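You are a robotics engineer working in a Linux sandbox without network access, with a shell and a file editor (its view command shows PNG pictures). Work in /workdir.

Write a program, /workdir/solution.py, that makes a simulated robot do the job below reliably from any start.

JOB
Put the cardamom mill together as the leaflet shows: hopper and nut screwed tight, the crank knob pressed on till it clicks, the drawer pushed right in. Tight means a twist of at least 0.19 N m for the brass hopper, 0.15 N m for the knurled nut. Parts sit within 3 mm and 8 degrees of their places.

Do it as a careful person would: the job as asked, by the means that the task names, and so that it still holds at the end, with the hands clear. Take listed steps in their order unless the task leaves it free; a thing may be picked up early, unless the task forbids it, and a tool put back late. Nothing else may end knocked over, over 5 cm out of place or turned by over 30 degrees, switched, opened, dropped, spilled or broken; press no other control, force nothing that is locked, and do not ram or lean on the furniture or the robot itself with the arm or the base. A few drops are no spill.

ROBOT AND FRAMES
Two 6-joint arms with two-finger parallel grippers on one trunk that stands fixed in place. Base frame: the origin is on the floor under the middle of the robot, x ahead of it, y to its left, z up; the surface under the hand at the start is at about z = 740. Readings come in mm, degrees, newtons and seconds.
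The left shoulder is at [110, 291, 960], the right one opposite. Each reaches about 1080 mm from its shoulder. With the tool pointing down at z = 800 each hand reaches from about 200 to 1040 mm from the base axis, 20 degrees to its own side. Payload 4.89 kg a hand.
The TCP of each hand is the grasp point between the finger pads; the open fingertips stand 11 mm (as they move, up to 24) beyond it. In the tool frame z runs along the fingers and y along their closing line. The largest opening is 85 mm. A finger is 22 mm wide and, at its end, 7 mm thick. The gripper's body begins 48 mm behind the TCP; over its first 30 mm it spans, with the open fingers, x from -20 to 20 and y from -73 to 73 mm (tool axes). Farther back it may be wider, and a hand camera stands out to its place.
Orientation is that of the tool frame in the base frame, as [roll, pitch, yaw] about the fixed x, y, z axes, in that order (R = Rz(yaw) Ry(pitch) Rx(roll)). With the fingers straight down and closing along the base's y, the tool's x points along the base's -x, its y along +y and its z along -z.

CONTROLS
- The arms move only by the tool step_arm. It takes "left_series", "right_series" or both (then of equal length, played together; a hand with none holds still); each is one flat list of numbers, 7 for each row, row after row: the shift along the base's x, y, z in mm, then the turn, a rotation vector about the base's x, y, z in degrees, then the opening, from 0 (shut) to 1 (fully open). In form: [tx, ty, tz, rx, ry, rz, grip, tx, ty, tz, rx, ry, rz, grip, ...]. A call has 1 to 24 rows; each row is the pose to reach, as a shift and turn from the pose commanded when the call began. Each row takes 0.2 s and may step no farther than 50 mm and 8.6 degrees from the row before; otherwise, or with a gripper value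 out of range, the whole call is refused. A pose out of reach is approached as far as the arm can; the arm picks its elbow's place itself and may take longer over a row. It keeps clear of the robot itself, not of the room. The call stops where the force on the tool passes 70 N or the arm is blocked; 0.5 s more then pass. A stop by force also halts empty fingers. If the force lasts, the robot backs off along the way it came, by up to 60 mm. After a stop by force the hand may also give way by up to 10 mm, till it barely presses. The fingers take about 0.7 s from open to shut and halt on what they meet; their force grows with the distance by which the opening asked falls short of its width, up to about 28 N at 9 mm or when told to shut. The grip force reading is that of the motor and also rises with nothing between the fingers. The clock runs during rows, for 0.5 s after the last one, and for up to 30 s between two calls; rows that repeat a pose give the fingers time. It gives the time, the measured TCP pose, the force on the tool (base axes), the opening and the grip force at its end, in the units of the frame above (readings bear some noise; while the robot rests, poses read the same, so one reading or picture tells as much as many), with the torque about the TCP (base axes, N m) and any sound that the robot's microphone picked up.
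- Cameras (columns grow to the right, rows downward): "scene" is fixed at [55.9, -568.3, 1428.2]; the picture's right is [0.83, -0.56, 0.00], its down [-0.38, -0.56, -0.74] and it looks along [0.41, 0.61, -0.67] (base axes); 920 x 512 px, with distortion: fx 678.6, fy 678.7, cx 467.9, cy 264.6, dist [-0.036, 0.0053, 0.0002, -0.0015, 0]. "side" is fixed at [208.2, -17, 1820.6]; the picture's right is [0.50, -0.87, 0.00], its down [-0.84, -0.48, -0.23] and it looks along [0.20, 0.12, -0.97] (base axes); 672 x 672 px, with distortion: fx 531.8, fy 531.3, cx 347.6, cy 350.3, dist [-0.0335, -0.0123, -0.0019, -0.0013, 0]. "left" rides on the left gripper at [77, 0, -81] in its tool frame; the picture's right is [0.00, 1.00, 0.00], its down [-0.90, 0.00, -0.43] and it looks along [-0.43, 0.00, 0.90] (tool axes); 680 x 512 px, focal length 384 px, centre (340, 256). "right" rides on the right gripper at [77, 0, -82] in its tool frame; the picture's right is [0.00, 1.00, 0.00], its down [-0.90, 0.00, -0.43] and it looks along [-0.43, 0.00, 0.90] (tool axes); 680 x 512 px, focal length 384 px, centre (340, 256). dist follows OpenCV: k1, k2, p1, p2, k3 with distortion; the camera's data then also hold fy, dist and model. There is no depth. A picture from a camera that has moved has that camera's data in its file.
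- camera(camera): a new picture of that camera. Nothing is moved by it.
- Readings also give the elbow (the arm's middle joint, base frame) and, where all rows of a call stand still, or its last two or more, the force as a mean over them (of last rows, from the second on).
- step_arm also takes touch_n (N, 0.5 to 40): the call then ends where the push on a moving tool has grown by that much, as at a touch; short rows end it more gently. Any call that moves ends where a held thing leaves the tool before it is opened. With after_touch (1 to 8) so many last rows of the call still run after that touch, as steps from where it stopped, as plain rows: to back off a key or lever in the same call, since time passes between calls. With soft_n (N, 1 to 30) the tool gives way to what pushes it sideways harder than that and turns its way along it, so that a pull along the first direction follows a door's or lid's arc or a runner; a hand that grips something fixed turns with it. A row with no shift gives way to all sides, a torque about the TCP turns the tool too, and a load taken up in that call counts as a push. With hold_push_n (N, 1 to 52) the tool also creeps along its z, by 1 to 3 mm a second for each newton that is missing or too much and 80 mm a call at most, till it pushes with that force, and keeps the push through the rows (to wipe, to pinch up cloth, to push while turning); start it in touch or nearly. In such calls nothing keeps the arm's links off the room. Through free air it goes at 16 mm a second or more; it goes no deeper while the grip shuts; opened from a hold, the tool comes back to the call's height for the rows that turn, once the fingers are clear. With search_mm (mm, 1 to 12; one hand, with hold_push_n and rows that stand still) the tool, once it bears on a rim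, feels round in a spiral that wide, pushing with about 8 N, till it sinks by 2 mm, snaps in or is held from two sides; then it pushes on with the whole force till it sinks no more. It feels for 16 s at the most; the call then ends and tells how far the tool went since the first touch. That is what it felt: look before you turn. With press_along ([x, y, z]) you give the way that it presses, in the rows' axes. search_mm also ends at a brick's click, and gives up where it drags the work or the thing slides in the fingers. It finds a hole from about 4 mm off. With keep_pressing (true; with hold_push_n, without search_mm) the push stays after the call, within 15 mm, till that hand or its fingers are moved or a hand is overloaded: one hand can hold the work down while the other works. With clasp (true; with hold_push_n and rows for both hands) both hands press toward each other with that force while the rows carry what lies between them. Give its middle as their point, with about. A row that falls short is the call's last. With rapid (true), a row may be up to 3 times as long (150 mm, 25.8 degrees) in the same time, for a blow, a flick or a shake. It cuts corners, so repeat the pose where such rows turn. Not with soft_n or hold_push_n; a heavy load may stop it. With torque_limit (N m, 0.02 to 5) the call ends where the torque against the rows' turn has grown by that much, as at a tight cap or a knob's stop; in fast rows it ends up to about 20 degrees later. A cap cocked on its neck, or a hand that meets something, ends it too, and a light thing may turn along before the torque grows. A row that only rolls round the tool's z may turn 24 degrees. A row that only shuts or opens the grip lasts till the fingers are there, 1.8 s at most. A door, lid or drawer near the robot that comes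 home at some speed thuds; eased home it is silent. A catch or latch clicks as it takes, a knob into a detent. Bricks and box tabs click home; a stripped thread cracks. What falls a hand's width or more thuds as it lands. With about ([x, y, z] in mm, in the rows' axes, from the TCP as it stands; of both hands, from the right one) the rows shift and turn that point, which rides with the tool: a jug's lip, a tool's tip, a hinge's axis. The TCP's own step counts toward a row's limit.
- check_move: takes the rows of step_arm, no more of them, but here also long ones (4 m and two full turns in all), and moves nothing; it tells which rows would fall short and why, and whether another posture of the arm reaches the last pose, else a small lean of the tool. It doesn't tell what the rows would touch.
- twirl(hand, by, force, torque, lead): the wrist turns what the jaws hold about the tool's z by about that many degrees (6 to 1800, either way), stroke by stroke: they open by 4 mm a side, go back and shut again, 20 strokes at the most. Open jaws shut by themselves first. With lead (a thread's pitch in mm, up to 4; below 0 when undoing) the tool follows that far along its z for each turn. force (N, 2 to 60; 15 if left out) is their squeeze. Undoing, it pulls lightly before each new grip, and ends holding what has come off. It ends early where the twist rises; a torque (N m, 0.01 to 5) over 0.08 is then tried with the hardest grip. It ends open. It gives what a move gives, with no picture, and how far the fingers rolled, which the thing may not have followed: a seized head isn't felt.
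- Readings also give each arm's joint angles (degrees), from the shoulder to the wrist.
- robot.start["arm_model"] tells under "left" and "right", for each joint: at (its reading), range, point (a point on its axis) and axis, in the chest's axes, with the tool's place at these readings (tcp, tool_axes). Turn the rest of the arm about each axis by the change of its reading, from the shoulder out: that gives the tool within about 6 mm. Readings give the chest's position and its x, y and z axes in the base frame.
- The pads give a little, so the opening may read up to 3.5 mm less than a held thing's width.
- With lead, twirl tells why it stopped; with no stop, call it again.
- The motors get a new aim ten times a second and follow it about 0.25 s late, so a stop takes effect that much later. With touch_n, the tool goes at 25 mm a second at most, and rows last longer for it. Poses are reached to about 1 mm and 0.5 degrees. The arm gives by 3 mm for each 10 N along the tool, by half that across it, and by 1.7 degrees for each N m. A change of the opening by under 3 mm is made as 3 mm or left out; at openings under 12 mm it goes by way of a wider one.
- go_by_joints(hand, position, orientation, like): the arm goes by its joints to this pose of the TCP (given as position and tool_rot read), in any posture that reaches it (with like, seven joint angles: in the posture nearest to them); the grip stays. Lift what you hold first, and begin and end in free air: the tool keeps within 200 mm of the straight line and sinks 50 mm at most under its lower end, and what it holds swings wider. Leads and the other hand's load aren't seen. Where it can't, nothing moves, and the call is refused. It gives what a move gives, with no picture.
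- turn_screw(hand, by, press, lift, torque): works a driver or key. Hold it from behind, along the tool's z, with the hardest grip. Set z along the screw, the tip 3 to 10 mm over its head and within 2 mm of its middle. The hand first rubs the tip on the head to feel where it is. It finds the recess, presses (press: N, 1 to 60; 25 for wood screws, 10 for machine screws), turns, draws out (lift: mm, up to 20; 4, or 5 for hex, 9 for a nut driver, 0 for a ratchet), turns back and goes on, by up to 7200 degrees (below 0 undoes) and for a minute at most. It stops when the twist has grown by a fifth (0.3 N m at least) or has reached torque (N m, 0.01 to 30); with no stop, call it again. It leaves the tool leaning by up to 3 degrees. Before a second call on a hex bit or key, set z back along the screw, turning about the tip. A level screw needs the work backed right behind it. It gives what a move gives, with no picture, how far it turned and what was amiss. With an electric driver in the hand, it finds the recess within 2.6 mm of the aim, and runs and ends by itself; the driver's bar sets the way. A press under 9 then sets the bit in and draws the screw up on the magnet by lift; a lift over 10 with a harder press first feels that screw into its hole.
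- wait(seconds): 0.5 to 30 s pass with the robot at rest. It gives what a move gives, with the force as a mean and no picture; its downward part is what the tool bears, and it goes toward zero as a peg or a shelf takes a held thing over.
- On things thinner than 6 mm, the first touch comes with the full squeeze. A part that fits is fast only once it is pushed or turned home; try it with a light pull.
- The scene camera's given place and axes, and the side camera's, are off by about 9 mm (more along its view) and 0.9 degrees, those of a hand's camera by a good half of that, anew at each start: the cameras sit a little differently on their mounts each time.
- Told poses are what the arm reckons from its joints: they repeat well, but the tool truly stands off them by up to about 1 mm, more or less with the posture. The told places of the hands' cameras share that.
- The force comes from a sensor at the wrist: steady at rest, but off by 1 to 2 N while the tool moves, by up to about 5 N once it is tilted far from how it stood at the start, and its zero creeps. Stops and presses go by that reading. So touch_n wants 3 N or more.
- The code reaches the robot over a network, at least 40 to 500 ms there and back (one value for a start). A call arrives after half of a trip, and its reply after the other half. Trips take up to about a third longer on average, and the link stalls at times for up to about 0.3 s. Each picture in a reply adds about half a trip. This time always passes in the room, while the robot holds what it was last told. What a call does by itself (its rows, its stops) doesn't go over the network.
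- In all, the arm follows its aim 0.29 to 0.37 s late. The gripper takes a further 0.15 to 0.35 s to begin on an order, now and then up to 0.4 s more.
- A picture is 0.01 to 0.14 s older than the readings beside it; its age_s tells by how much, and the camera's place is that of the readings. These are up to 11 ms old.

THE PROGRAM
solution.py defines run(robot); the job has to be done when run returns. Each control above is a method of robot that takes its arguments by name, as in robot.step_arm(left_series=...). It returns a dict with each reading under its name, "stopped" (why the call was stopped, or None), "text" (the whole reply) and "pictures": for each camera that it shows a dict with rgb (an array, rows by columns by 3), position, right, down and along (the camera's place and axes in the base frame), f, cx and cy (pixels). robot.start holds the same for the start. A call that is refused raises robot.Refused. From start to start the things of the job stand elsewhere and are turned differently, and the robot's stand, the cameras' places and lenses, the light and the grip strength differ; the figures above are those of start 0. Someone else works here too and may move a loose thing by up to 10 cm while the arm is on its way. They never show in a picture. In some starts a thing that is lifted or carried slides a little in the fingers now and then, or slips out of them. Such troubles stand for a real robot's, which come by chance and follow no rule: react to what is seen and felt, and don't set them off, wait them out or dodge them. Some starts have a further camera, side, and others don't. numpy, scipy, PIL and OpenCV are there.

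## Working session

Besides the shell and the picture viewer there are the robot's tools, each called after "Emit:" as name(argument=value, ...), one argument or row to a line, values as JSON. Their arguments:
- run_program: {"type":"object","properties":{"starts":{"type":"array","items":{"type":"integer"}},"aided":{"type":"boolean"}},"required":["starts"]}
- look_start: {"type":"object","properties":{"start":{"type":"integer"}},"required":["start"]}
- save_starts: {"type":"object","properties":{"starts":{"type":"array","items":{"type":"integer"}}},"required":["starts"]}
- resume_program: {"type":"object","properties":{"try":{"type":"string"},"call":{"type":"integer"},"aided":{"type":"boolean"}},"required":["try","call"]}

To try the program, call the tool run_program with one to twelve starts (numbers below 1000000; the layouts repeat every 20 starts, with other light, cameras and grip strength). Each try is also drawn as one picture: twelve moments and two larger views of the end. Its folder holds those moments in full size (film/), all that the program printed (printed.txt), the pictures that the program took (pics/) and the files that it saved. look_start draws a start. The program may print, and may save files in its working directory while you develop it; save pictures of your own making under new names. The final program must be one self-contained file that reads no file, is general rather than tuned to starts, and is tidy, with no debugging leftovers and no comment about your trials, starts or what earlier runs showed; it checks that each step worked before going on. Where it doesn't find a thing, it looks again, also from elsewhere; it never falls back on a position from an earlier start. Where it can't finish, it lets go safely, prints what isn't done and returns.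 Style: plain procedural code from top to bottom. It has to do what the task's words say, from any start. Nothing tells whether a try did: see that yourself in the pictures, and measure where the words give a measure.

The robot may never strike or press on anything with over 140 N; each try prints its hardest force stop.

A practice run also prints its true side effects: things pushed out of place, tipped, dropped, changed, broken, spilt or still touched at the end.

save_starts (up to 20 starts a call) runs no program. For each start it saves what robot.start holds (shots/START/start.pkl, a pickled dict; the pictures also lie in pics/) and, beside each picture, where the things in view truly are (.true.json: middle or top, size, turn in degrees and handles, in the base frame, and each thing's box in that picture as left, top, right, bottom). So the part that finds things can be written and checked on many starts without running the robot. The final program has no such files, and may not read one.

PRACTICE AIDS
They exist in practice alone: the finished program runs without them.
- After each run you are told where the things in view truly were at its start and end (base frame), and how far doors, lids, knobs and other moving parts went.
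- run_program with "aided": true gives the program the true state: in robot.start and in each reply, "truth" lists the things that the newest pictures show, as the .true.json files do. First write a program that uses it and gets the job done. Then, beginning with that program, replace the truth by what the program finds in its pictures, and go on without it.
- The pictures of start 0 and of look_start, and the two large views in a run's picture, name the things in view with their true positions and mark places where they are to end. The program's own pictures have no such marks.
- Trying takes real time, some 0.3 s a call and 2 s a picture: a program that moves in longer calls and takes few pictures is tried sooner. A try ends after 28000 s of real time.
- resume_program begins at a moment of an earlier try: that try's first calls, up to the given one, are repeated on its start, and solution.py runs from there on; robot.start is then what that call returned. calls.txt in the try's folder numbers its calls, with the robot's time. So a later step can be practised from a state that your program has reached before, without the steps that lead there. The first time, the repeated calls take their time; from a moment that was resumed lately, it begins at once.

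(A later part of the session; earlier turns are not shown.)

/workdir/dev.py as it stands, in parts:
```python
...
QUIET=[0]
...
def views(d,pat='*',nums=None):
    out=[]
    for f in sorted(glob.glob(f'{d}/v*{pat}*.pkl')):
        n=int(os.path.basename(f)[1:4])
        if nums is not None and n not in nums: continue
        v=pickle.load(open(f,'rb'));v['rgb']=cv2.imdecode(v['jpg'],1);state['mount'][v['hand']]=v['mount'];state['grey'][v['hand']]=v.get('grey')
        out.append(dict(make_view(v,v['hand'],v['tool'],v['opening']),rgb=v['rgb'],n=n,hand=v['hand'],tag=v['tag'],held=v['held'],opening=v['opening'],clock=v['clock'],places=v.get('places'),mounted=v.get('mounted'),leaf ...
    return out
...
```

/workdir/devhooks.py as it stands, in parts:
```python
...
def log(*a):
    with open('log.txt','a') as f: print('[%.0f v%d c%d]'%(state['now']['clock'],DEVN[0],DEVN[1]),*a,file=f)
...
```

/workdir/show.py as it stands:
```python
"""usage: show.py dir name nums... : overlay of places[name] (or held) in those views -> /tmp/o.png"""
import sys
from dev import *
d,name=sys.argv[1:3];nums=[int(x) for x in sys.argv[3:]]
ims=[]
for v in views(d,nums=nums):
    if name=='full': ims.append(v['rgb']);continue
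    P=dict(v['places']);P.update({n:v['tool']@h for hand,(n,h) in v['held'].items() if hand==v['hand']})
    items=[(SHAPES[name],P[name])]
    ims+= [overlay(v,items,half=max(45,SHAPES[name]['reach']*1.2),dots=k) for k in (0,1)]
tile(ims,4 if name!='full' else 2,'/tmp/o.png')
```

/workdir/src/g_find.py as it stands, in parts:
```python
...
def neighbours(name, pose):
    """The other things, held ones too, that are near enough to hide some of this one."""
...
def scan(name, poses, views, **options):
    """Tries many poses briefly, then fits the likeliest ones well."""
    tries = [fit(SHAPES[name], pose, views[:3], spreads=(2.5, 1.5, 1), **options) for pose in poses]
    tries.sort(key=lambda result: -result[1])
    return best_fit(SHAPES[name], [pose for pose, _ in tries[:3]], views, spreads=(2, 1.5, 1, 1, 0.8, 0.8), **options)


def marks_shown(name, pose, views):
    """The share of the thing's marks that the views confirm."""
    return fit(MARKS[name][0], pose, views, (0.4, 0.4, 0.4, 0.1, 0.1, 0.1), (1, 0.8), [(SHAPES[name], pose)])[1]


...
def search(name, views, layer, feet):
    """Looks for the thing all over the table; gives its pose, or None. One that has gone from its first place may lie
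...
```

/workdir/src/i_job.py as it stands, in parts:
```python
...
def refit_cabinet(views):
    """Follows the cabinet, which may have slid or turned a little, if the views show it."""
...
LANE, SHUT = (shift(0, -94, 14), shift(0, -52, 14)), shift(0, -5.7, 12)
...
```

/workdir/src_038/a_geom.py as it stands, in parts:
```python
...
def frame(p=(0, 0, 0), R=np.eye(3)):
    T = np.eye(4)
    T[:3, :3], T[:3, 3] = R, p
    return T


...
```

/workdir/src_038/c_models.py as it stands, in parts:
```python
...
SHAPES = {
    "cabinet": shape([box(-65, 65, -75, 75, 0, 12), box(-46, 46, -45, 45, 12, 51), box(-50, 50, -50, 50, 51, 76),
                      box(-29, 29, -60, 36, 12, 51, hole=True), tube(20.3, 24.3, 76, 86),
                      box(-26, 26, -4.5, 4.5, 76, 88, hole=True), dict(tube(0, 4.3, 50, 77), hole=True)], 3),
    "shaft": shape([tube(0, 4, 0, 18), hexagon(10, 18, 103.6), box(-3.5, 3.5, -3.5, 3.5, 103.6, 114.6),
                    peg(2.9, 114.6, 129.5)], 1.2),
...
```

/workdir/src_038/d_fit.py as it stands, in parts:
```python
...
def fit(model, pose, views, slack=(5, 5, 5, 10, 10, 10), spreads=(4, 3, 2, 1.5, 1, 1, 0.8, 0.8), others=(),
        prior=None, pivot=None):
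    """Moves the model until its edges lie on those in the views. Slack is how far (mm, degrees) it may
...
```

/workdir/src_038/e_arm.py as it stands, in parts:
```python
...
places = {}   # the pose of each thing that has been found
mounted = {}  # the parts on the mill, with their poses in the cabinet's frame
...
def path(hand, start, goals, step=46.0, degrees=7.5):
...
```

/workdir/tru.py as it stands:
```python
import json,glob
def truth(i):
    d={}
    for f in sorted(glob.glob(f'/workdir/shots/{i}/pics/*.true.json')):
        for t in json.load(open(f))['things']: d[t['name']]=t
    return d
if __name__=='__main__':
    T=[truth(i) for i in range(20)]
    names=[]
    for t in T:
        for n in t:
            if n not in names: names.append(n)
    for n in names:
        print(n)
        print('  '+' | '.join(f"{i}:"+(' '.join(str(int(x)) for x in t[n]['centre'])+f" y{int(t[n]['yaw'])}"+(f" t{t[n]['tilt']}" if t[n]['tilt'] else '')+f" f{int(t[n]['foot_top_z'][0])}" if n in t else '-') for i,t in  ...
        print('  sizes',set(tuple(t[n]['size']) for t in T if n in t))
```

```bash
cd /workdir; sed -n 419,428p runs/039_start238/log.txt | cut -c1-250; python3 show.py runs/039_start238 full 237 238 239; cat dev.py
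```

```text
[1927 v237 c508] held drawer | [-0.15 -0.39  0.01] [-0.13  0.17 -0.01] 0.65 | [-0.14 -0.38  0.  ] [-0.16  0.17 -0.03] 0.66
[1927 v237 c508] cabinet out of sight
[1934 v237 c510] slide [  0.04 -52.11  14.3 ] F [-0.2  0.5  0.8]
[1936 v237 c511] == drawer push cpu 345
[1951 v237 c516] pushed [ -0.57 -74.74  24.32] [-5.5  2.3  1. ]
[1954 v237 c518] == drawer inspect cpu 345
[1960 v239 c521] cabinet [449.92 -59.69 739.18] yaw -98.6 tilt [ 0.02 -0.02] 0.60 moved [0.1 0.6 0.1]
[1960 v239 c521] inspect drawer [ 1.14 -8.33 12.21] yaw -1.0 tilt [-0.78  0.33] far 2.6 score 0.49
[1960 v239 c521] TROUBLE drawer the drawer isn't on its seat
[1965 v239 c522] == survey cpu 346
import glob,pickle,os,time,json,functools,itertools,re
import numpy as np, cv2
from scipy.spatial.transform import Rotation
from scipy.ndimage import maximum_filter1d
from geo import tile
from tru import truth
np.set_printoptions(precision=2,suppress=True,linewidth=200)
for f in sorted(glob.glob('/workdir/src/*.py')): exec(compile(open(f).read(),f,'exec'))
NAMES={'cabinet':'mill cabinet','shaft':'mill shaft','cone burr':'cone burr','ring burr':'ring burr','hopper':'brass hopper','bearing ring':'bearing ring','lid':'hopper lid','crank':'crank arm','washer':'thick washer','nut':'knurled nut','knob':'crank knob','drawer':'mill drawer','draining board':'draining board','bamboo board':'bamboo board'}
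QUIET=[0]
state.update(held={},grey={},fast=set(),stuck=set(),doubt=False,facing=np.zeros(3),breadth=600,barred=[],heard='',hand='right',surveys=0,first=([],{}),mount=dict.fromkeys(HANDS,NOMINAL_MOUNT))
def stage(t): pass
def log(*a):
    if not QUIET[0]: print(*a)
def ps(T): return f"{T[:3,3]} yaw {heading(T[:3,0]):.1f} tilt {T[:2,2]*57.3}"
def views(d,pat='*',nums=None):
    out=[]
    for f in sorted(glob.glob(f'{d}/v*{pat}*.pkl')):
        n=int(os.path.basename(f)[1:4])
        if nums is not None and n not in nums: continue
        v=pickle.load(open(f,'rb'));v['rgb']=cv2.imdecode(v['jpg'],1);state['mount'][v['hand']]=v['mount'];state['grey'][v['hand']]=v.get('grey')
        out.append(dict(make_view(v,v['hand'],v['tool'],v['opening']),rgb=v['rgb'],n=n,hand=v['hand'],tag=v['tag'],held=v['held'],opening=v['opening'],clock=v['clock'],places=v.get('places'),mounted=v.get('mounted'),leaflet=v.get('leaflet')))
    return out
def overlay(v,items,c=None,half=None,n=440,dots=True):
    m,T=items[0]
    if c is None: c=apply(T,m['middle'])
    if half is None: half=m['reach']*1.05
    C=v['camera'];a=unit(c-C[:3,3]);r=unit(np.cross(C[:3,1],a))*-1;d=np.cross(a,r)
    g=np.linspace(-half,half,n);P=c+g[None,:,None]*r+g[:,None,None]*d
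    uv=project(v,P).astype(np.float32)
    im=cv2.remap(v['rgb'],uv[...,0],uv[...,1],cv2.INTER_CUBIC)
    im=(255*(im/255.)**0.75).astype(np.uint8)
    if dots:
      for k,(m,T) in enumerate(items):
        p,t=visible_edges(m,T,v,[x for j,x in enumerate(items) if j!=k]);w=apply(T,p)-C[:3,3]
        w=w*(norm(c-C[:3,3])/(w@a))[:,None]
        for x,y in zip((w@r+half)/(2*half)*(n-1),(w@d+half)/(2*half)*(n-1)):
            cv2.circle(im,(int(round(x*8)),int(round(y*8))),8,[(0,255,0),(255,0,255),(0,255,255),(255,255,0)][k%4],-1,cv2.LINE_AA,3)
    return im
```

View /tmp/o.png

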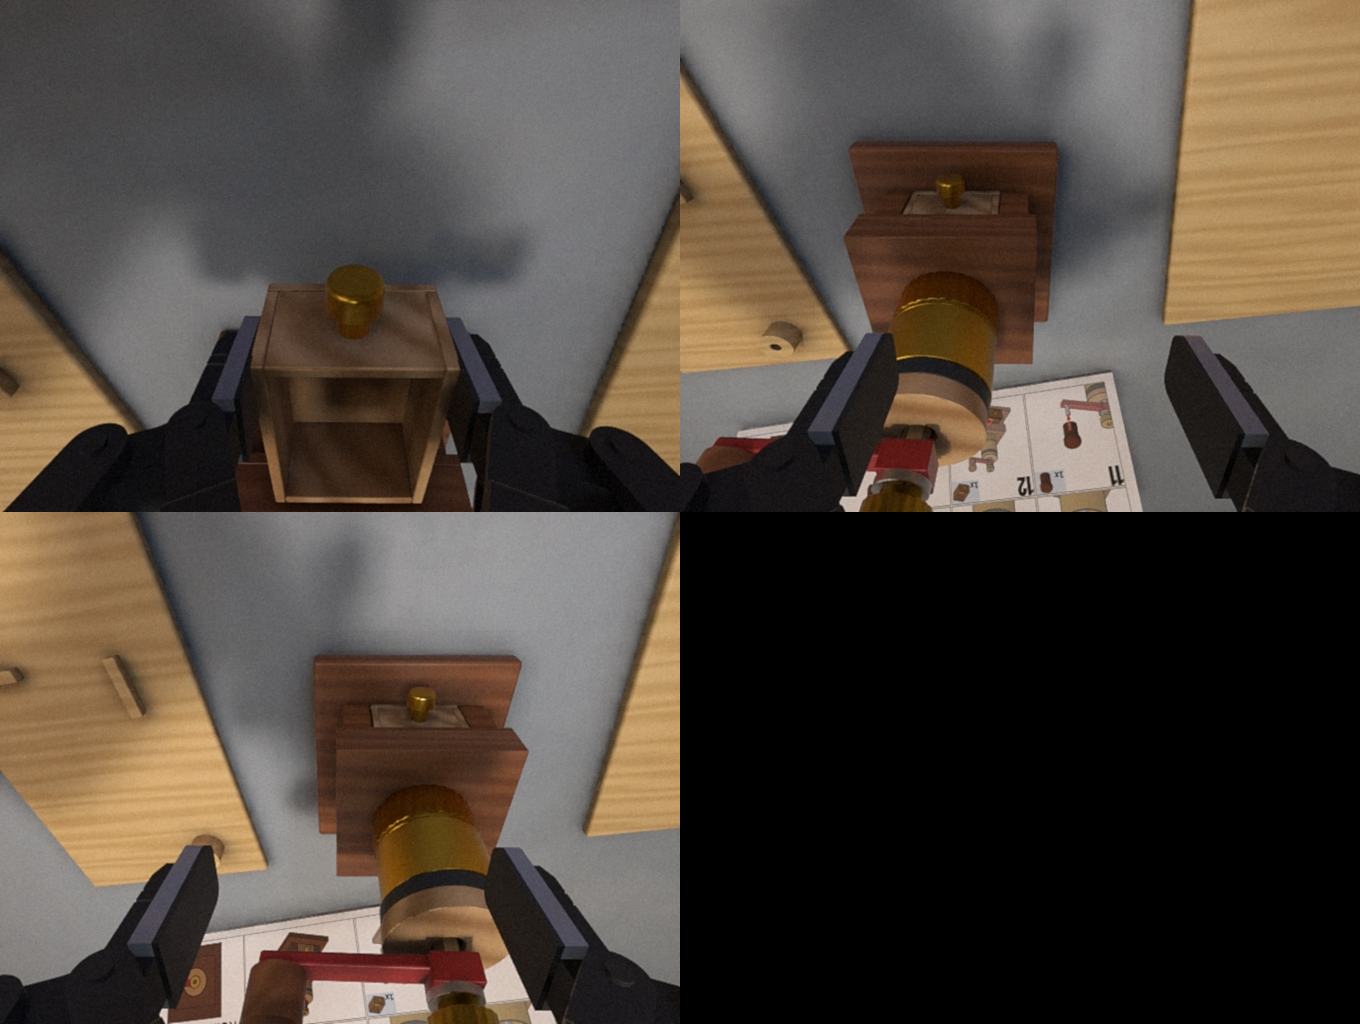

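```bash
cd /workdir; cat > t43.py <<'EOF'
"""drawer inspection regression"""
import sys
from dev import *
QUIET[0]=1
for d in sys.argv[1:]:
    fs=sorted(glob.glob(d+'/v*drawer_inspect*'))
    nums=[int(os.path.basename(f)[1:4]) for f in fs]
    groups=[]
    for n in nums:
        if groups and n==groups[-1][-1]+1 and len(groups[-1])<2: groups[-1].append(n)
        else: groups.append([n])
    for g in groups:
        vs=views(d,nums=g);places.clear();places.update(vs[-1]['places']);mounted.clear();mounted.update(vs[-1]['mounted'])
        SHAPES['leaflet']=vs[-1]['leaflet']
        try: refit_cabinet(vs)
        except Trouble as t: print(d,t);continue
        name='drawer';cabinet=places['cabinet'];seat,way=cabinet@SHUT,-cabinet[:3,1]
        poses=[frame(way*far)@seat for far in np.arange(0,64,3.5)]
        nb=neighbours(name,places[name])
        pose,score=scan(name,poses,vs,slack=(2,2,0.5,1,1,2),others=nb)
        s=f"{d[-12:]} {g} far {(pose-seat)[:3,3]@way:.1f} s {score:.2f} m {marks_shown(name,pose,vs):.2f} |"
        for far in (-1,0,1,2,3,4,6):
            p=frame(way*far)@seat
            p,sc=fit(SHAPES[name],p,vs,(0.5,0.3,0.3,0.3,0.3,0.5),(1,0.8,0.8),nb)
            s+=f" {(p-seat)[:3,3]@way:.1f}:{sc:.2f}/{marks_shown(name,p,vs):.2f}"
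        print(s)
EOF
export OMP_NUM_THREADS=1 OPENBLAS_NUM_THREADS=1; python3 t43.py runs/039_* runs/038_* runs/037_* runs/034_start179 2>&1 | tail -50; cat src/d_fit.py
```

```text
039_start230 [202, 203] far 0.4 s 0.64 m 0.53 | -0.6:0.56/0.48 -0.2:0.56/0.50 0.8:0.46/0.40 2.0:0.46/0.20 2.8:0.41/0.19 3.7:0.30/0.21 6.1:0.20/0.20
039_start232 [226, 227] far 0.5 s 0.52 m 0.48 | -0.6:0.43/0.37 -0.1:0.45/0.44 1.3:0.41/0.31 1.9:0.47/0.22 2.5:0.44/0.21 3.9:0.31/0.17 5.9:0.22/0.17
039_start233 [175, 176] far -0.2 s 0.45 m 0.40 | -0.8:0.38/0.36 0.0:0.37/0.35 0.9:0.37/0.24 1.9:0.31/0.16 3.2:0.32/0.17 3.6:0.31/0.18 5.9:0.20/0.23
039_start236 [187, 188] far 0.6 s 0.63 m 0.57 | -0.4:0.57/0.53 -0.0:0.57/0.53 0.8:0.49/0.47 2.2:0.47/0.25 2.7:0.48/0.25 3.7:0.33/0.22 6.1:0.21/0.22
039_start237 [196, 197] far 0.6 s 0.59 m 0.51 | -0.6:0.51/0.47 -0.2:0.53/0.48 1.3:0.47/0.33 2.1:0.48/0.24 2.5:0.47/0.24 3.7:0.32/0.20 5.8:0.23/0.19
039_start238 [238, 239] far 2.6 s 0.49 m 0.21 | -0.4:0.43/0.37 -0.1:0.44/0.38 1.2:0.38/0.32 2.0:0.46/0.20 2.4:0.45/0.20 3.8:0.30/0.16 6.0:0.22/0.17
038_start221 [256, 257] far 0.6 s 0.55 m 0.50 | -0.7:0.45/0.42 -0.2:0.45/0.42 1.0:0.40/0.27 1.9:0.38/0.15 2.6:0.36/0.17 3.9:0.25/0.15 5.7:0.20/0.15
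038_start222 [227, 228] far 0.1 s 0.55 m 0.45 | -0.6:0.48/0.42 -0.1:0.52/0.43 0.7:0.40/0.42 2.1:0.34/0.14 2.8:0.31/0.15 3.9:0.25/0.19 6.1:0.23/0.22
038_start223 [199, 200] far -0.3 s 0.53 m 0.49 | -0.9:0.53/0.46 -0.4:0.52/0.47 0.9:0.42/0.36 2.1:0.43/0.20 2.8:0.39/0.18 4.0:0.28/0.16 5.9:0.23/0.22
038_start224 [193, 194] far 0.5 s 0.53 m 0.47 | -0.6:0.43/0.40 -0.1:0.46/0.41 1.0:0.43/0.28 2.0:0.37/0.16 3.0:0.37/0.17 3.7:0.29/0.17 6.0:0.19/0.19
038_start225 [262, 263] far 0.2 s 0.56 m 0.49 | -0.5:0.49/0.47 -0.2:0.51/0.48 0.9:0.42/0.38 2.4:0.44/0.22 2.7:0.44/0.24 3.5:0.30/0.21 5.7:0.20/0.20
038_start226 [176, 177] far -0.0 s 0.59 m 0.54 | -0.5:0.53/0.53 -0.3:0.55/0.54 1.0:0.48/0.36 2.1:0.44/0.21 2.6:0.44/0.21 3.7:0.36/0.20 5.8:0.23/0.20
038_start227 [177, 178] far 0.3 s 0.58 m 0.52 | -0.4:0.51/0.50 -0.1:0.52/0.51 1.2:0.49/0.37 1.8:0.42/0.23 3.1:0.44/0.24 3.5:0.36/0.23 6.0:0.21/0.21
037_start182 [106, 107] far -0.0 s 0.49 m 0.41 | -0.7:0.41/0.36 -0.2:0.43/0.39 1.2:0.38/0.18 1.8:0.44/0.17 3.0:0.28/0.16 3.8:0.30/0.18 5.9:0.22/0.20
037_start196 [88, 89] far 0.9 s 0.53 m 0.48 | -1.1:0.39/0.40 -0.2:0.47/0.42 1.3:0.38/0.24 2.1:0.41/0.22 2.5:0.39/0.23 3.9:0.30/0.22 5.7:0.21/0.20
037_start200 [88, 89] far 0.5 s 0.52 m 0.46 | -0.6:0.45/0.37 -0.3:0.44/0.41 1.1:0.39/0.29 2.1:0.42/0.19 2.5:0.41/0.21 3.7:0.31/0.19 5.9:0.22/0.21
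037_start201 [106, 107] far -0.1 s 0.52 m 0.43 | -0.6:0.50/0.43 -0.2:0.50/0.43 1.3:0.39/0.30 1.8:0.42/0.18 2.7:0.31/0.15 4.1:0.34/0.15 5.8:0.24/0.18
037_start203 [100, 101] far -0.0 s 0.60 m 0.48 | -0.6:0.55/0.48 -0.3:0.56/0.48 0.8:0.44/0.37 2.0:0.41/0.22 2.7:0.41/0.21 3.7:0.27/0.19 6.0:0.18/0.22
037_start205 [145, 146] far 0.6 s 0.54 m 0.44 | -0.4:0.46/0.42 0.0:0.49/0.43 0.8:0.45/0.38 2.2:0.47/0.23 2.5:0.46/0.23 3.6:0.29/0.17 5.7:0.21/0.19
037_start206 [136, 137] far 0.3 s 0.63 m 0.53 | -0.5:0.53/0.50 -0.2:0.55/0.51 0.7:0.49/0.46 2.1:0.41/0.22 2.7:0.43/0.24 3.4:0.31/0.19 6.1:0.23/0.28
037_start209 [133, 134] far 2.3 s 0.53 m 0.52 | -0.8:0.42/0.41 -0.0:0.45/0.42 1.2:0.40/0.34 2.1:0.44/0.24 2.4:0.44/0.22 4.3:0.29/0.17 6.0:0.24/0.26
037_start209 [135, 136] far 0.5 s 0.57 m 0.53 | -0.6:0.49/0.46 -0.2:0.50/0.48 1.2:0.45/0.25 1.7:0.45/0.24 2.7:0.32/0.20 3.7:0.28/0.22 6.1:0.23/0.23
037_start211 [92, 93] far -0.2 s 0.61 m 0.51 | -0.6:0.56/0.48 -0.4:0.58/0.50 0.8:0.46/0.34 2.2:0.52/0.22 2.5:0.49/0.21 3.9:0.33/0.19 5.6:0.28/0.27
037_start212 [95, 96] far 0.2 s 0.46 m 0.41 | -0.7:0.41/0.36 -0.2:0.41/0.39 1.1:0.32/0.28 2.0:0.37/0.13 2.9:0.33/0.18 3.8:0.27/0.17 6.1:0.21/0.19
037_start218 [112, 113] far 0.5 s 0.60 m 0.55 | -0.3:0.52/0.51 -0.1:0.53/0.53 1.2:0.48/0.38 2.1:0.48/0.22 2.7:0.48/0.23 3.7:0.34/0.20 5.7:0.24/0.23
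runs/034_start179 the cabinet isn't where it was
034_start179 [129, 130] far 49.3 s 0.31 m 0.13 | -1.1:0.18/0.18 0.0:0.18/0.14 1.1:0.24/0.16 1.9:0.31/0.16 2.6:0.28/0.15 4.1:0.20/0.13 6.1:0.21/0.16
034_start179 [131, 132] far 0.3 s 0.34 m 0.16 | -1.0:0.24/0.15 0.0:0.32/0.15 0.9:0.28/0.16 2.0:0.27/0.12 2.8:0.24/0.14 4.1:0.22/0.13 6.1:0.25/0.13
# ---------------------------------------------------------------- fitting a shape to pictures

def project(view, points):
    p = apply(inv(view["camera"]), points)
    return p[..., :2] / np.maximum(p[..., 2:], 1.0) * view["f"] + view["centre"]


def sample(image, pixels):
    pixels = pixels.astype(np.float32)
    return cv2.remap(image, pixels[..., 0], pixels[..., 1], cv2.INTER_CUBIC, borderMode=cv2.BORDER_REPLICATE)


def in_sight(view, points, others=()):
    """Which points lie in the picture and are hidden neither by the fingers nor by the other things."""
    height, width = view["open"].shape
    u, v = project(view, points).T
    ok = (u > 4) & (u < width - 5) & (v > 4) & (v < height - 5)
    ok[ok] = view["open"][v[ok].astype(int), u[ok].astype(int)]
    for model, pose in others:
        ok[ok] = ~hidden(model, pose, points[ok], view["camera"][:3, 3])
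    return ok


def visible_edges(model, pose, view, others=()):
    eye = view["camera"][:3, 3]
    points, tangents = outline_points(model, apply(inv(pose), eye))
    world = apply(pose, points)
    ok = abs((unit(eye - world) * (tangents @ pose[:3, :3].T)).sum(1)) < 0.97
    ok[ok] = in_sight(view, world[ok], [(model, pose), *others])
    return points[ok], tangents[ok]


def nearest_edges(view, points, tangents, spread):
    """For each point: the edge's normal in the picture, the way to the best edge along it, and its clarity."""
    pixels = project(view, points)
    along = unit(project(view, points + 0.1 * tangents) - pixels)
    normal = along @ [[0, 1], [-1, 0]]
    steps = np.arange(-np.ceil(2 * spread + 1), np.ceil(2 * spread + 1) + 0.1, 0.5)
    line = pixels[:, None] + normal[:, None] * steps[:, None]
    strips = [sample(view["image"], line + k * along[:, None]) for k in (-2, -1, 0, 1, 2)]
    mean = sum(strips) / 5
    light = 2 * np.sqrt(np.maximum(mean.mean((1, 2)), 0) + 6)[:, None]
    slope = norm(mean[:, 2:] - mean[:, :-2]) / light
    lengthwise = norm(strips[4] + strips[3] - strips[1] - strips[0])[:, 2:-2] / 6 / light
    left, middle, right = slope[:, :-2], slope[:, 1:-1], slope[:, 2:]
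    offset = steps[2:-2] + np.clip(0.25 * (left - right) / np.minimum(left - 2 * middle + right, -1e-9), -0.25, 0.25)
    clarity = middle ** 2 / (middle ** 2 + (2 * lengthwise) ** 2 + view["grain"] ** 2)
    merit = ((middle >= left) & (middle > right)) * clarity * middle ** 0.4 * np.exp(-0.5 * (offset / spread) ** 2)
    best = np.arange(len(points)), merit.argmax(1)
    return normal, offset[best], clarity[best] * (merit[best] > 0)


def fit(model, pose, views, slack=(5, 5, 5, 10, 10, 10), spreads=(4, 3, 2, 1.5, 1, 1, 0.8, 0.8), others=(),
        prior=None, pivot=None):
    """Moves the model until its edges lie on those in the views. Slack is how far (mm, degrees) it may
    be from the prior pose. Gives the pose and the share of its visible edges that the views confirm."""
    prior = pose if prior is None else prior
    pivot = model["middle"] if pivot is None else pivot
    stiffness = 1 / np.array(slack, float) ** 2
    score, edges = 0.0, []
    for k, spread in enumerate(spreads):
        if k % 4 == 0:
            edges = [(view, *visible_edges(model, pose, view, others)) for view in views]
            edges = [e for e in edges if len(e[1]) > 5]
        if not edges:
            return pose, 0.0
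        middle = apply(pose, pivot)
        rows, misses, clarities = [], [], []
        for view, points, tangents in edges:
            world = apply(pose, points)
            normal, offset, clarity = nearest_edges(view, world, tangents @ pose[:3, :3].T, spread)
            p = apply(inv(view["camera"]), world)
            pull = np.c_[normal, -(normal * p[:, :2]).sum(1) / p[:, 2]] * (view["f"] / p[:, 2:])
            pull = pull @ view["camera"][:3, :3].T
            rows.append(np.c_[pull, np.radians(np.cross(world - middle, pull))])
            misses.append(offset)
            clarities.append(clarity)
        J, miss, clarity = np.vstack(rows), np.concatenate(misses), np.concatenate(clarities)
        drift = np.r_[middle - apply(prior, pivot), rotvec(pose[:3, :3] @ prior[:3, :3].T)]
        step = np.zeros(6)
        for _ in range(3):
            weight = clarity / (1 + ((miss - J @ step) / spread) ** 2) ** 2 / (spread ** 2 + 1)
            step = np.linalg.solve(J.T @ (J * weight[:, None]) + np.diag(stiffness + 1e-3),
                                   J.T @ (weight * miss) - stiffness * drift)
        pose = frame(middle + step[:3], rot(step[3:])) @ frame(-middle) @ pose
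        score = float(np.mean(clarity * np.exp(-0.5 * ((miss - J @ step) / 0.7) ** 2)))
    return pose, score


def best_fit(model, poses, views, **options):
    return max((fit(model, pose, views, **options) for pose in poses), key=lambda result: result[1])


def finger_reach(opening):
    """How far the fingertips stand beyond the TCP at this opening."""
    return float(np.interp(opening, [0, 20, 40, 60, 72, 85], [24, 23.6, 22, 18.6, 15.6, 11]))


def past_fingers(mount, f, centre, size, opening):
    """The pixels of a hand's camera that the gripper leaves open."""
    mask = np.ones(size, np.uint8)
    view = dict(camera=mount, f=f, centre=centre)
    tip, gap = finger_reach(opening), opening / 2
    for sign in (1, -1):
        for y0, y1, z0, z1, half in ((-0.5, 9, tip - 39, tip + 0.7, 11.7), (6, 15, tip - 39, tip - 6, 9),
                                     (2, 34, tip - 62, tip - 34, 15), (-gap, 0, -75, -55, 20)):
            corners = [(x, sign * (gap + y), z) for x in (-half, half) for y in (y0, y1) for z in (z0, z1)]
            cv2.fillConvexPoly(mask, cv2.convexHull(np.round(project(view, corners)).astype(np.int32)), 0)
    return mask


def make_view(picture, hand, tool_pose, opening):
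    image = cv2.GaussianBlur(picture["rgb"].astype(np.float32), (0, 0), 0.6)
    centre, mount = np.array([picture["cx"], picture["cy"]]) - 0.5, state["mount"][hand]
    return dict(picture=picture, image=image, f=picture["f"], centre=centre, tool=tool_pose, camera=tool_pose @ mount,
                grain=2.5 * float(np.median(norm(np.diff(np.sqrt(image[::3] + 6), axis=1)))), grey=state["grey"].get(hand),
                open=past_fingers(mount, picture["f"], centre, image.shape[:2], opening))
```

```bash
cd /workdir; python3 - <<'EOF'
import glob,re,collections,numpy as np
S=collections.defaultdict(list)
for f in sorted(glob.glob('runs/03[5-9]*/log.txt')):
    for l in open(f):
        m=re.search(r'\] inspect (.*?) \[.*far (\S+) score (\S+)',l)
        if m: S[m[1]].append((float(m[3]),float(m[2]),f[5:17]))
for k,v in S.items():
    v.sort();print(k,len(v),'median %.2f'%np.median([x[0] for x in v]),v[:5])
    v.sort(key=lambda x:-x[1]);print('    far',[(x[1],x[0],x[2]) for x in v[:6]], 'median %.1f'%np.median([x[1] for x in v]))
EOF
```

```text
shaft 50 median 0.64 [(0.46, 0.7, '037_start182'), (0.55, 0.3, '039_start238'), (0.56, 1.1, '036_start190'), (0.57, 0.2, '039_start233'), (0.57, 0.4, '038_start228')]
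    far [(2.2, 0.63, '037_start212'), (1.5, 0.57, '035_start181'), (1.5, 0.67, '039_start235'), (1.2, 0.6, '036_start188'), (1.1, 0.56, '036_start190'), (1.1, 0.66, '038_start222')] median 0.4
cone burr 50 median 0.62 [(0.51, 0.4, '036_start190'), (0.55, 1.0, '039_start233'), (0.56, 0.7, '036_start194'), (0.56, 0.7, '037_start219'), (0.57, 0.5, '038_start222')]
    far [(1.7, 0.58, '037_start209'), (1.3, 0.69, '035_start181'), (1.2, 0.59, '039_start239'), (1.2, 0.64, '037_start201'), (1.1, 0.57, '037_start182'), (1.1, 0.62, '036_start188')] median 0.6
ring burr 50 median 0.74 [(0.62, 0.0, '036_start195'), (0.62, 0.3, '037_start203'), (0.63, 0.2, '039_start235'), (0.64, 0.4, '036_start183'), (0.65, -0.1, '035_start185')]
    far [(0.8, 0.68, '037_start219'), (0.7, 0.72, '035_start191'), (0.7, 0.72, '039_start238'), (0.7, 0.76, '036_start193'), (0.6, 0.74, '036_start184'), (0.6, 0.74, '036_start194')] median 0.2
hopper 50 median 0.69 [(0.58, 0.7, '037_start182'), (0.59, 0.3, '039_start233'), (0.6, 0.5, '036_start190'), (0.6, 0.7, '036_start184'), (0.62, 0.3, '037_start218')]
    far [(1.4, 0.73, '035_start186'), (1.3, 0.66, '038_start220'), (1.3, 0.71, '037_start211'), (1.1, 0.65, '038_start228'), (1.1, 0.69, '038_start226'), (1.1, 0.7, '038_start223')] median 0.8
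bearing ring 50 median 0.67 [(0.56, 1.1, '036_start184'), (0.56, 1.1, '037_start182'), (0.59, 1.6, '036_start195'), (0.6, 0.8, '037_start219'), (0.6, 1.5, '038_start221')]
    far [(1.6, 0.59, '036_start195'), (1.6, 0.63, '038_start220'), (1.6, 0.66, '035_start186'), (1.5, 0.6, '038_start221'), (1.4, 0.65, '038_start222'), (1.4, 0.66, '039_start232')] median 1.0
lid 49 median 0.79 [(0.7, 1.6, '037_start219'), (0.71, 0.7, '038_start221'), (0.71, 1.7, '036_start184'), (0.72, 0.5, '035_start175'), (0.72, 1.5, '036_start199')]
    far [(2.0, 0.81, '037_start211'), (1.9, 0.8, '039_start232'), (1.9, 0.84, '035_start186'), (1.7, 0.71, '036_start184'), (1.7, 0.72, '037_start218'), (1.7, 0.79, '036_start188')] median 1.2
crank 49 median 0.65 [(0.53, 0.6, '037_start182'), (0.55, 1.6, '038_start222'), (0.56, 1.0, '038_start229'), (0.56, 1.3, '039_start233'), (0.59, 1.1, '035_start181')]
    far [(2.9, 0.61, '037_start200'), (2.7, 0.69, '036_start190'), (2.5, 0.62, '037_start206'), (2.5, 0.71, '035_start180'), (2.5, 0.72, '035_start189'), (2.4, 0.66, '039_start230')] median 1.6
washer 47 median 0.70 [(0.57, 1.7, '038_start229'), (0.58, 2.4, '037_start182'), (0.58, 3.1, '035_start181'), (0.6, 1.6, '039_start233'), (0.61, 0.2, '037_start201')]
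    far [(3.1, 0.58, '035_start181'), (2.8, 0.64, '035_start192'), (2.6, 0.64, '036_start190'), (2.4, 0.58, '037_start182'), (2.2, 0.64, '035_start175'), (2.2, 0.76, '035_start180')] median 1.4
nut 47 median 0.62 [(0.49, -2.7, '038_start229'), (0.53, -3.5, '038_start220'), (0.55, 1.1, '038_start222'), (0.57, 1.0, '038_start225'), (0.59, -0.3, '039_start238')]
    far [(2.7, 0.6, '035_start189'), (1.8, 0.6, '039_start230'), (1.6, 0.59, '036_start190'), (1.6, 0.59, '037_start200'), (1.4, 0.63, '038_start221'), (1.3, 0.63, '037_start196')] median 0.6
knob 45 median 0.74 [(0.52, 1.2, '036_start184'), (0.61, -0.3, '036_start194'), (0.63, -0.7, '039_start233'), (0.63, -0.2, '037_start200'), (0.65, 1.1, '037_start182')]
    far [(2.1, 0.78, '035_start191'), (1.7, 0.73, '037_start205'), (1.4, 0.79, '038_start223'), (1.2, 0.52, '036_start184'), (1.2, 0.75, '036_start187'), (1.2, 0.82, '037_start218')] median 0.4
drawer 44 median 0.54 [(0.41, 1.1, '036_start184'), (0.45, -0.2, '039_start233'), (0.46, 0.2, '037_start212'), (0.49, -0.0, '037_start182'), (0.49, 2.6, '039_start238')]
    far [(2.6, 0.49, '039_start238'), (2.3, 0.53, '037_start209'), (1.4, 0.58, '036_start188'), (1.1, 0.41, '036_start184'), (0.9, 0.53, '037_start196'), (0.9, 0.55, '035_start180')] median 0.4
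```

```bash
cd /workdir; python3 sumlog.py runs/039_start234 runs/039_start235 | cut -c1-330 | tail -120
```

```text
  <survey 0> 
  75 v15 cabinet: 
  118 v17 shaft: c.65 R c.75 
   !!! 154 v20 shaft the shaft was dropped for practice 
  <survey 158> 
  212 v32 shaft: c.64 R c.74 h.69/.70 z56.7 far0.9(.64) 
  291 v38 cone: c.69 R(stage) c.70 
  336 v41 cone: c.63 R c.68 h.65/.66 z101.6 far0.6(.63) 
  389 v47 ring: c.73 L c.73 h.60/.61 z84.2 >83.7 z86.1 >85.7 z85.3 >76.4 far0.1(.74) 
  461 v53 hopper: c.69 L c.68 h.69/.69 z82.4 far0.7(.67) 
  572 v59 bearing: c.68 L c.68 
   !!! 606 v62 bearing ring the bearing ring was dropped for practice 
  <survey 610> 
  665 v74 bearing: c.62 L c.66 h.62/.63 z128.2 far0.8(.67) 
  743 v80 lid: c.80 L c.79 h.71/.72 z142.9 far1.1(.78) 
  792 v86 crank: c.66 R c.74 h.60/.60 z161.6 far1.5(.74) 
  840 v92 washer: c.70 R c.69 
   !!! 868 v95 washer the washer was dropped for practice 
  <survey 873> 
  927 v107 washer: c.76 L c.84 {step_arm stopped in row 16 (left hand): the held thing left the tool; the commanded pose is now the measured one ['heard: thud']} 
   !!! 959 v110 washer the washer slipped out 
  <survey 964> 
  1018 v122 washer: 
   !!! 1018 v122 washer there is no way to take the washer as it lies 
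  <survey 1032> 
  1085 v134 washer: 
   !!! 1085 v134 washer there is no way to take the washer as it lies 
  <survey 1100> 
  1152 v146 washer: 
   !!! 1152 v146 washer there is no way to take the washer as it lies 
  <survey 1164> 
  1217 v158 washer: 
   !!! 1217 v158 washer there is no way to take the washer as it lies 
  <survey 1232> 
  1285 v170 washer: 
   !!! 1285 v170 washer there is no way to take the washer as it lies 
  <survey 1298> 
  1351 v182 washer: 
   !!! 1351 v182 washer there is no way to take the washer as it lies 
  <survey 1364> 
  1416 v194 washer: 
   !!! 1416 v194 washer there is no way to take the washer as it lies 
  <survey 1430> 
  1482 v206 washer: 
   !!! 1482 v206 washer there is no way to take the washer as it lies 
  <survey 1495> 
  1548 v218 washer: 
   !!! 1548 v218 washer there is no way to take the washer as it lies 
  <survey 1559> 
  1612 v230 washer: 
   !!! 1612 v230 washer there is no way to take the washer as it lies
##### runs/039_start235 [2824 v297 c763] TRO

  <survey 0> 
  76 v15 cabinet: 
  118 v17 shaft: c.76 L c.76 h.68/.70 z75.8 >56.6 far1.5(.67) 
  170 v23 cone: c.67 R c.71 h.44/.68 z101.6 far0.3(.64) 
  229 v29 ring: c.68 L c.81 h.69/.70 z77.0 far0.2(.63) 
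  285 v35 hopper: c.77 L c.74 h.72/.72 z82.7 far0.6(.74) 
  394 v41 bearing: c.75 L c.74 h.66/.66 z128.5 far0.9(.68) 
  446 v47 lid: c.77 L c.77 
   !!! 476 v50 lid the lid was dropped for practice 
  <survey 480> 
  533 v62 lid: c.82 L c.74 h.78/.79 z143.3 far1.1(.78) 
  589 v68 crank: c.69 R c.75 
   !!! 620 v71 crank the crank was dropped for practice 
  <survey 626> 
  679 v83 crank: c.72 R(stage) c.75 {touched [ 0.13 -0.01 -9.87]} 
   !!! 765 v86 crank the grip on the crank failed 
  <survey 770> 
  822 v98 crank: c.64 L(stage) c.74 
  910 v101 crank: c.69 L(stage) c.70 
  946 v104 crank: c.69 L c.80 h.74/.76 z160.8 far1.5(.68) 
  992 v110 washer: c.74 L c.74 
   !!! 1023 v113 washer the washer was dropped for practice 
  <survey 1028> 
  1083 v125 washer: c.80 R c.74 h.76/.77 z173.9 far1.7(.72) 
  1135 v131 nut: c.70 R c.67 
   !!! 1161 v134 nut the nut was dropped for practice 
  <survey 1166> 
  1220 v146 nut: c.53 R(stage) c.58 
  1317 v149 nut: c.66 R(stage) c.67 
  1356 v152 nut: c.69 R c.72 h.69/.69 z182.0 far1.0(.61) 
  1588 v159 knob: c.86 R c.88 
   !!! 1621 v162 knob the knob was dropped for practice 
  <survey 1626> 
  1680 v174 knob: c.74 R c.76 {step_arm stopped in row 3 (right hand): the held thing left the tool; the commanded pose is now the measured one []} 
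   !!! 1716 v177 knob the knob slipped out 
  <survey 1721> 
  1775 v189 knob: c.76 R c.75 {step_arm stopped in row 4 (right hand): the held thing left the tool; the commanded pose is now the measured one []} 
   !!! 1816 v192 knob the knob slipped out 
  <survey 1822> 
  1875 v204 knob: c.76 R c.66 {step_arm stopped in row 4 (right hand): the held thing left the tool; the commanded pose is now the measured one []} 
   !!! 1920 v207 knob the knob slipped out 
  <survey 1926> 
  1980 v219 knob: c.83 L c.79 {step_arm stopped in row 4 (left hand): the held thing left the tool; the commanded pose is now the measured one []} 
   !!! 2016 v222 knob the knob slipped out 
  <survey 2024> 
  2078 v234 knob: c.83 L c.79 {step_arm stopped in row 4 (left hand): the held thing left the tool; the commanded pose is now the measured one []} 
   !!! 2111 v237 knob the knob slipped out 
  <survey 2119> 
  2172 v249 knob: c.73 L c.75 h.72/.77 z182.8 >182.7 z182.8 >182.7 z182.5 >182.4 z182.4 >182.3 z182.6 >182.4 z182.3 >182.2 z182.6 >182.4 z182.2 >182.1 z182.5 >182.3 z182.3 >182.3 h.70/.76 z182.1 >182.1 z182.6 >182.6 z182.6 >182.5 z182.4 >182.4 z182.3 >182.3 z182.3 >182.2 z182.3 >182.2 z182.5 >182.4 z182.4 >182.4 z182.3 >182.3 h.
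   !!! 2398 v255 knob the knob won't go on 
  <survey 2421> 
  2474 v267 knob: c.86 L c.82 h.75/.75 z182.5 >182.4 z182.3 >182.4 z182.5 >182.2 z182.4 >182.2 z182.4 >182.2 z182.1 >181.5 z181.4 >181.1 z181.3 >181.3 z180.7 >180.2 z181.2 >180.9 h.75/.75 z182.0 >181.9 z182.0 >182.0 z182.3 >182.2 z181.4 >180.3 >179.7 z182.1 >182.0 z179.9 >166.1 {step_arm stopped in row 8 (left hand): the force o
  2622 v274 crank: off146.9 [-130.8 -39.67] off1.0 [ 0.58 -1.19] 
  2672 v279 drawer: c.66 L(stage) c.71 
  2708 v282 drawer: c.67 L c.72 
   !!! 2732 v285 drawer the drawer was dropped for practice 
  <survey 2736> 
  2789 v297 drawer: {check right hand would fall short: row 15, 16, 17, 18, 19 (row 15: the arm would meet the other arm; short by 25.0 mm and 2.0 degr} 
   !!! 2824 v297 drawer the right arm can't get there 
  2824 v297 drawer: {check right hand would fall short: row 16, 17, 18, 19 (row 16: the arm would meet the other arm; short by 47.0 mm and 3.0 degrees;} 
   !!! 2824 v297 drawer the right arm can't get there 
  2824 v297 drawer: {check right hand would fall short: row 15, 16, 17, 18, 19, 20 (row 15: the arm would meet the other arm; short by 37.0 mm and 3.0 } 
   !!! 2824 v297 drawer the right arm can't get there 
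  2824 v297 drawer: {check right hand would fall short: row 15, 16, 17, 18, 19 (row 15: the arm would meet the other arm; short by 62.0 mm and 4.0 degr} 
   !!! 2824 v297 drawer the right arm can't get there 
  2824 v297 drawer: {check right hand would fall short: row 15, 16, 17, 18 (row 15: the arm would meet the other arm; short by 34.0 mm and 2.0 degrees;} 
   !!! 2824 v297 drawer the right arm can't get there
```

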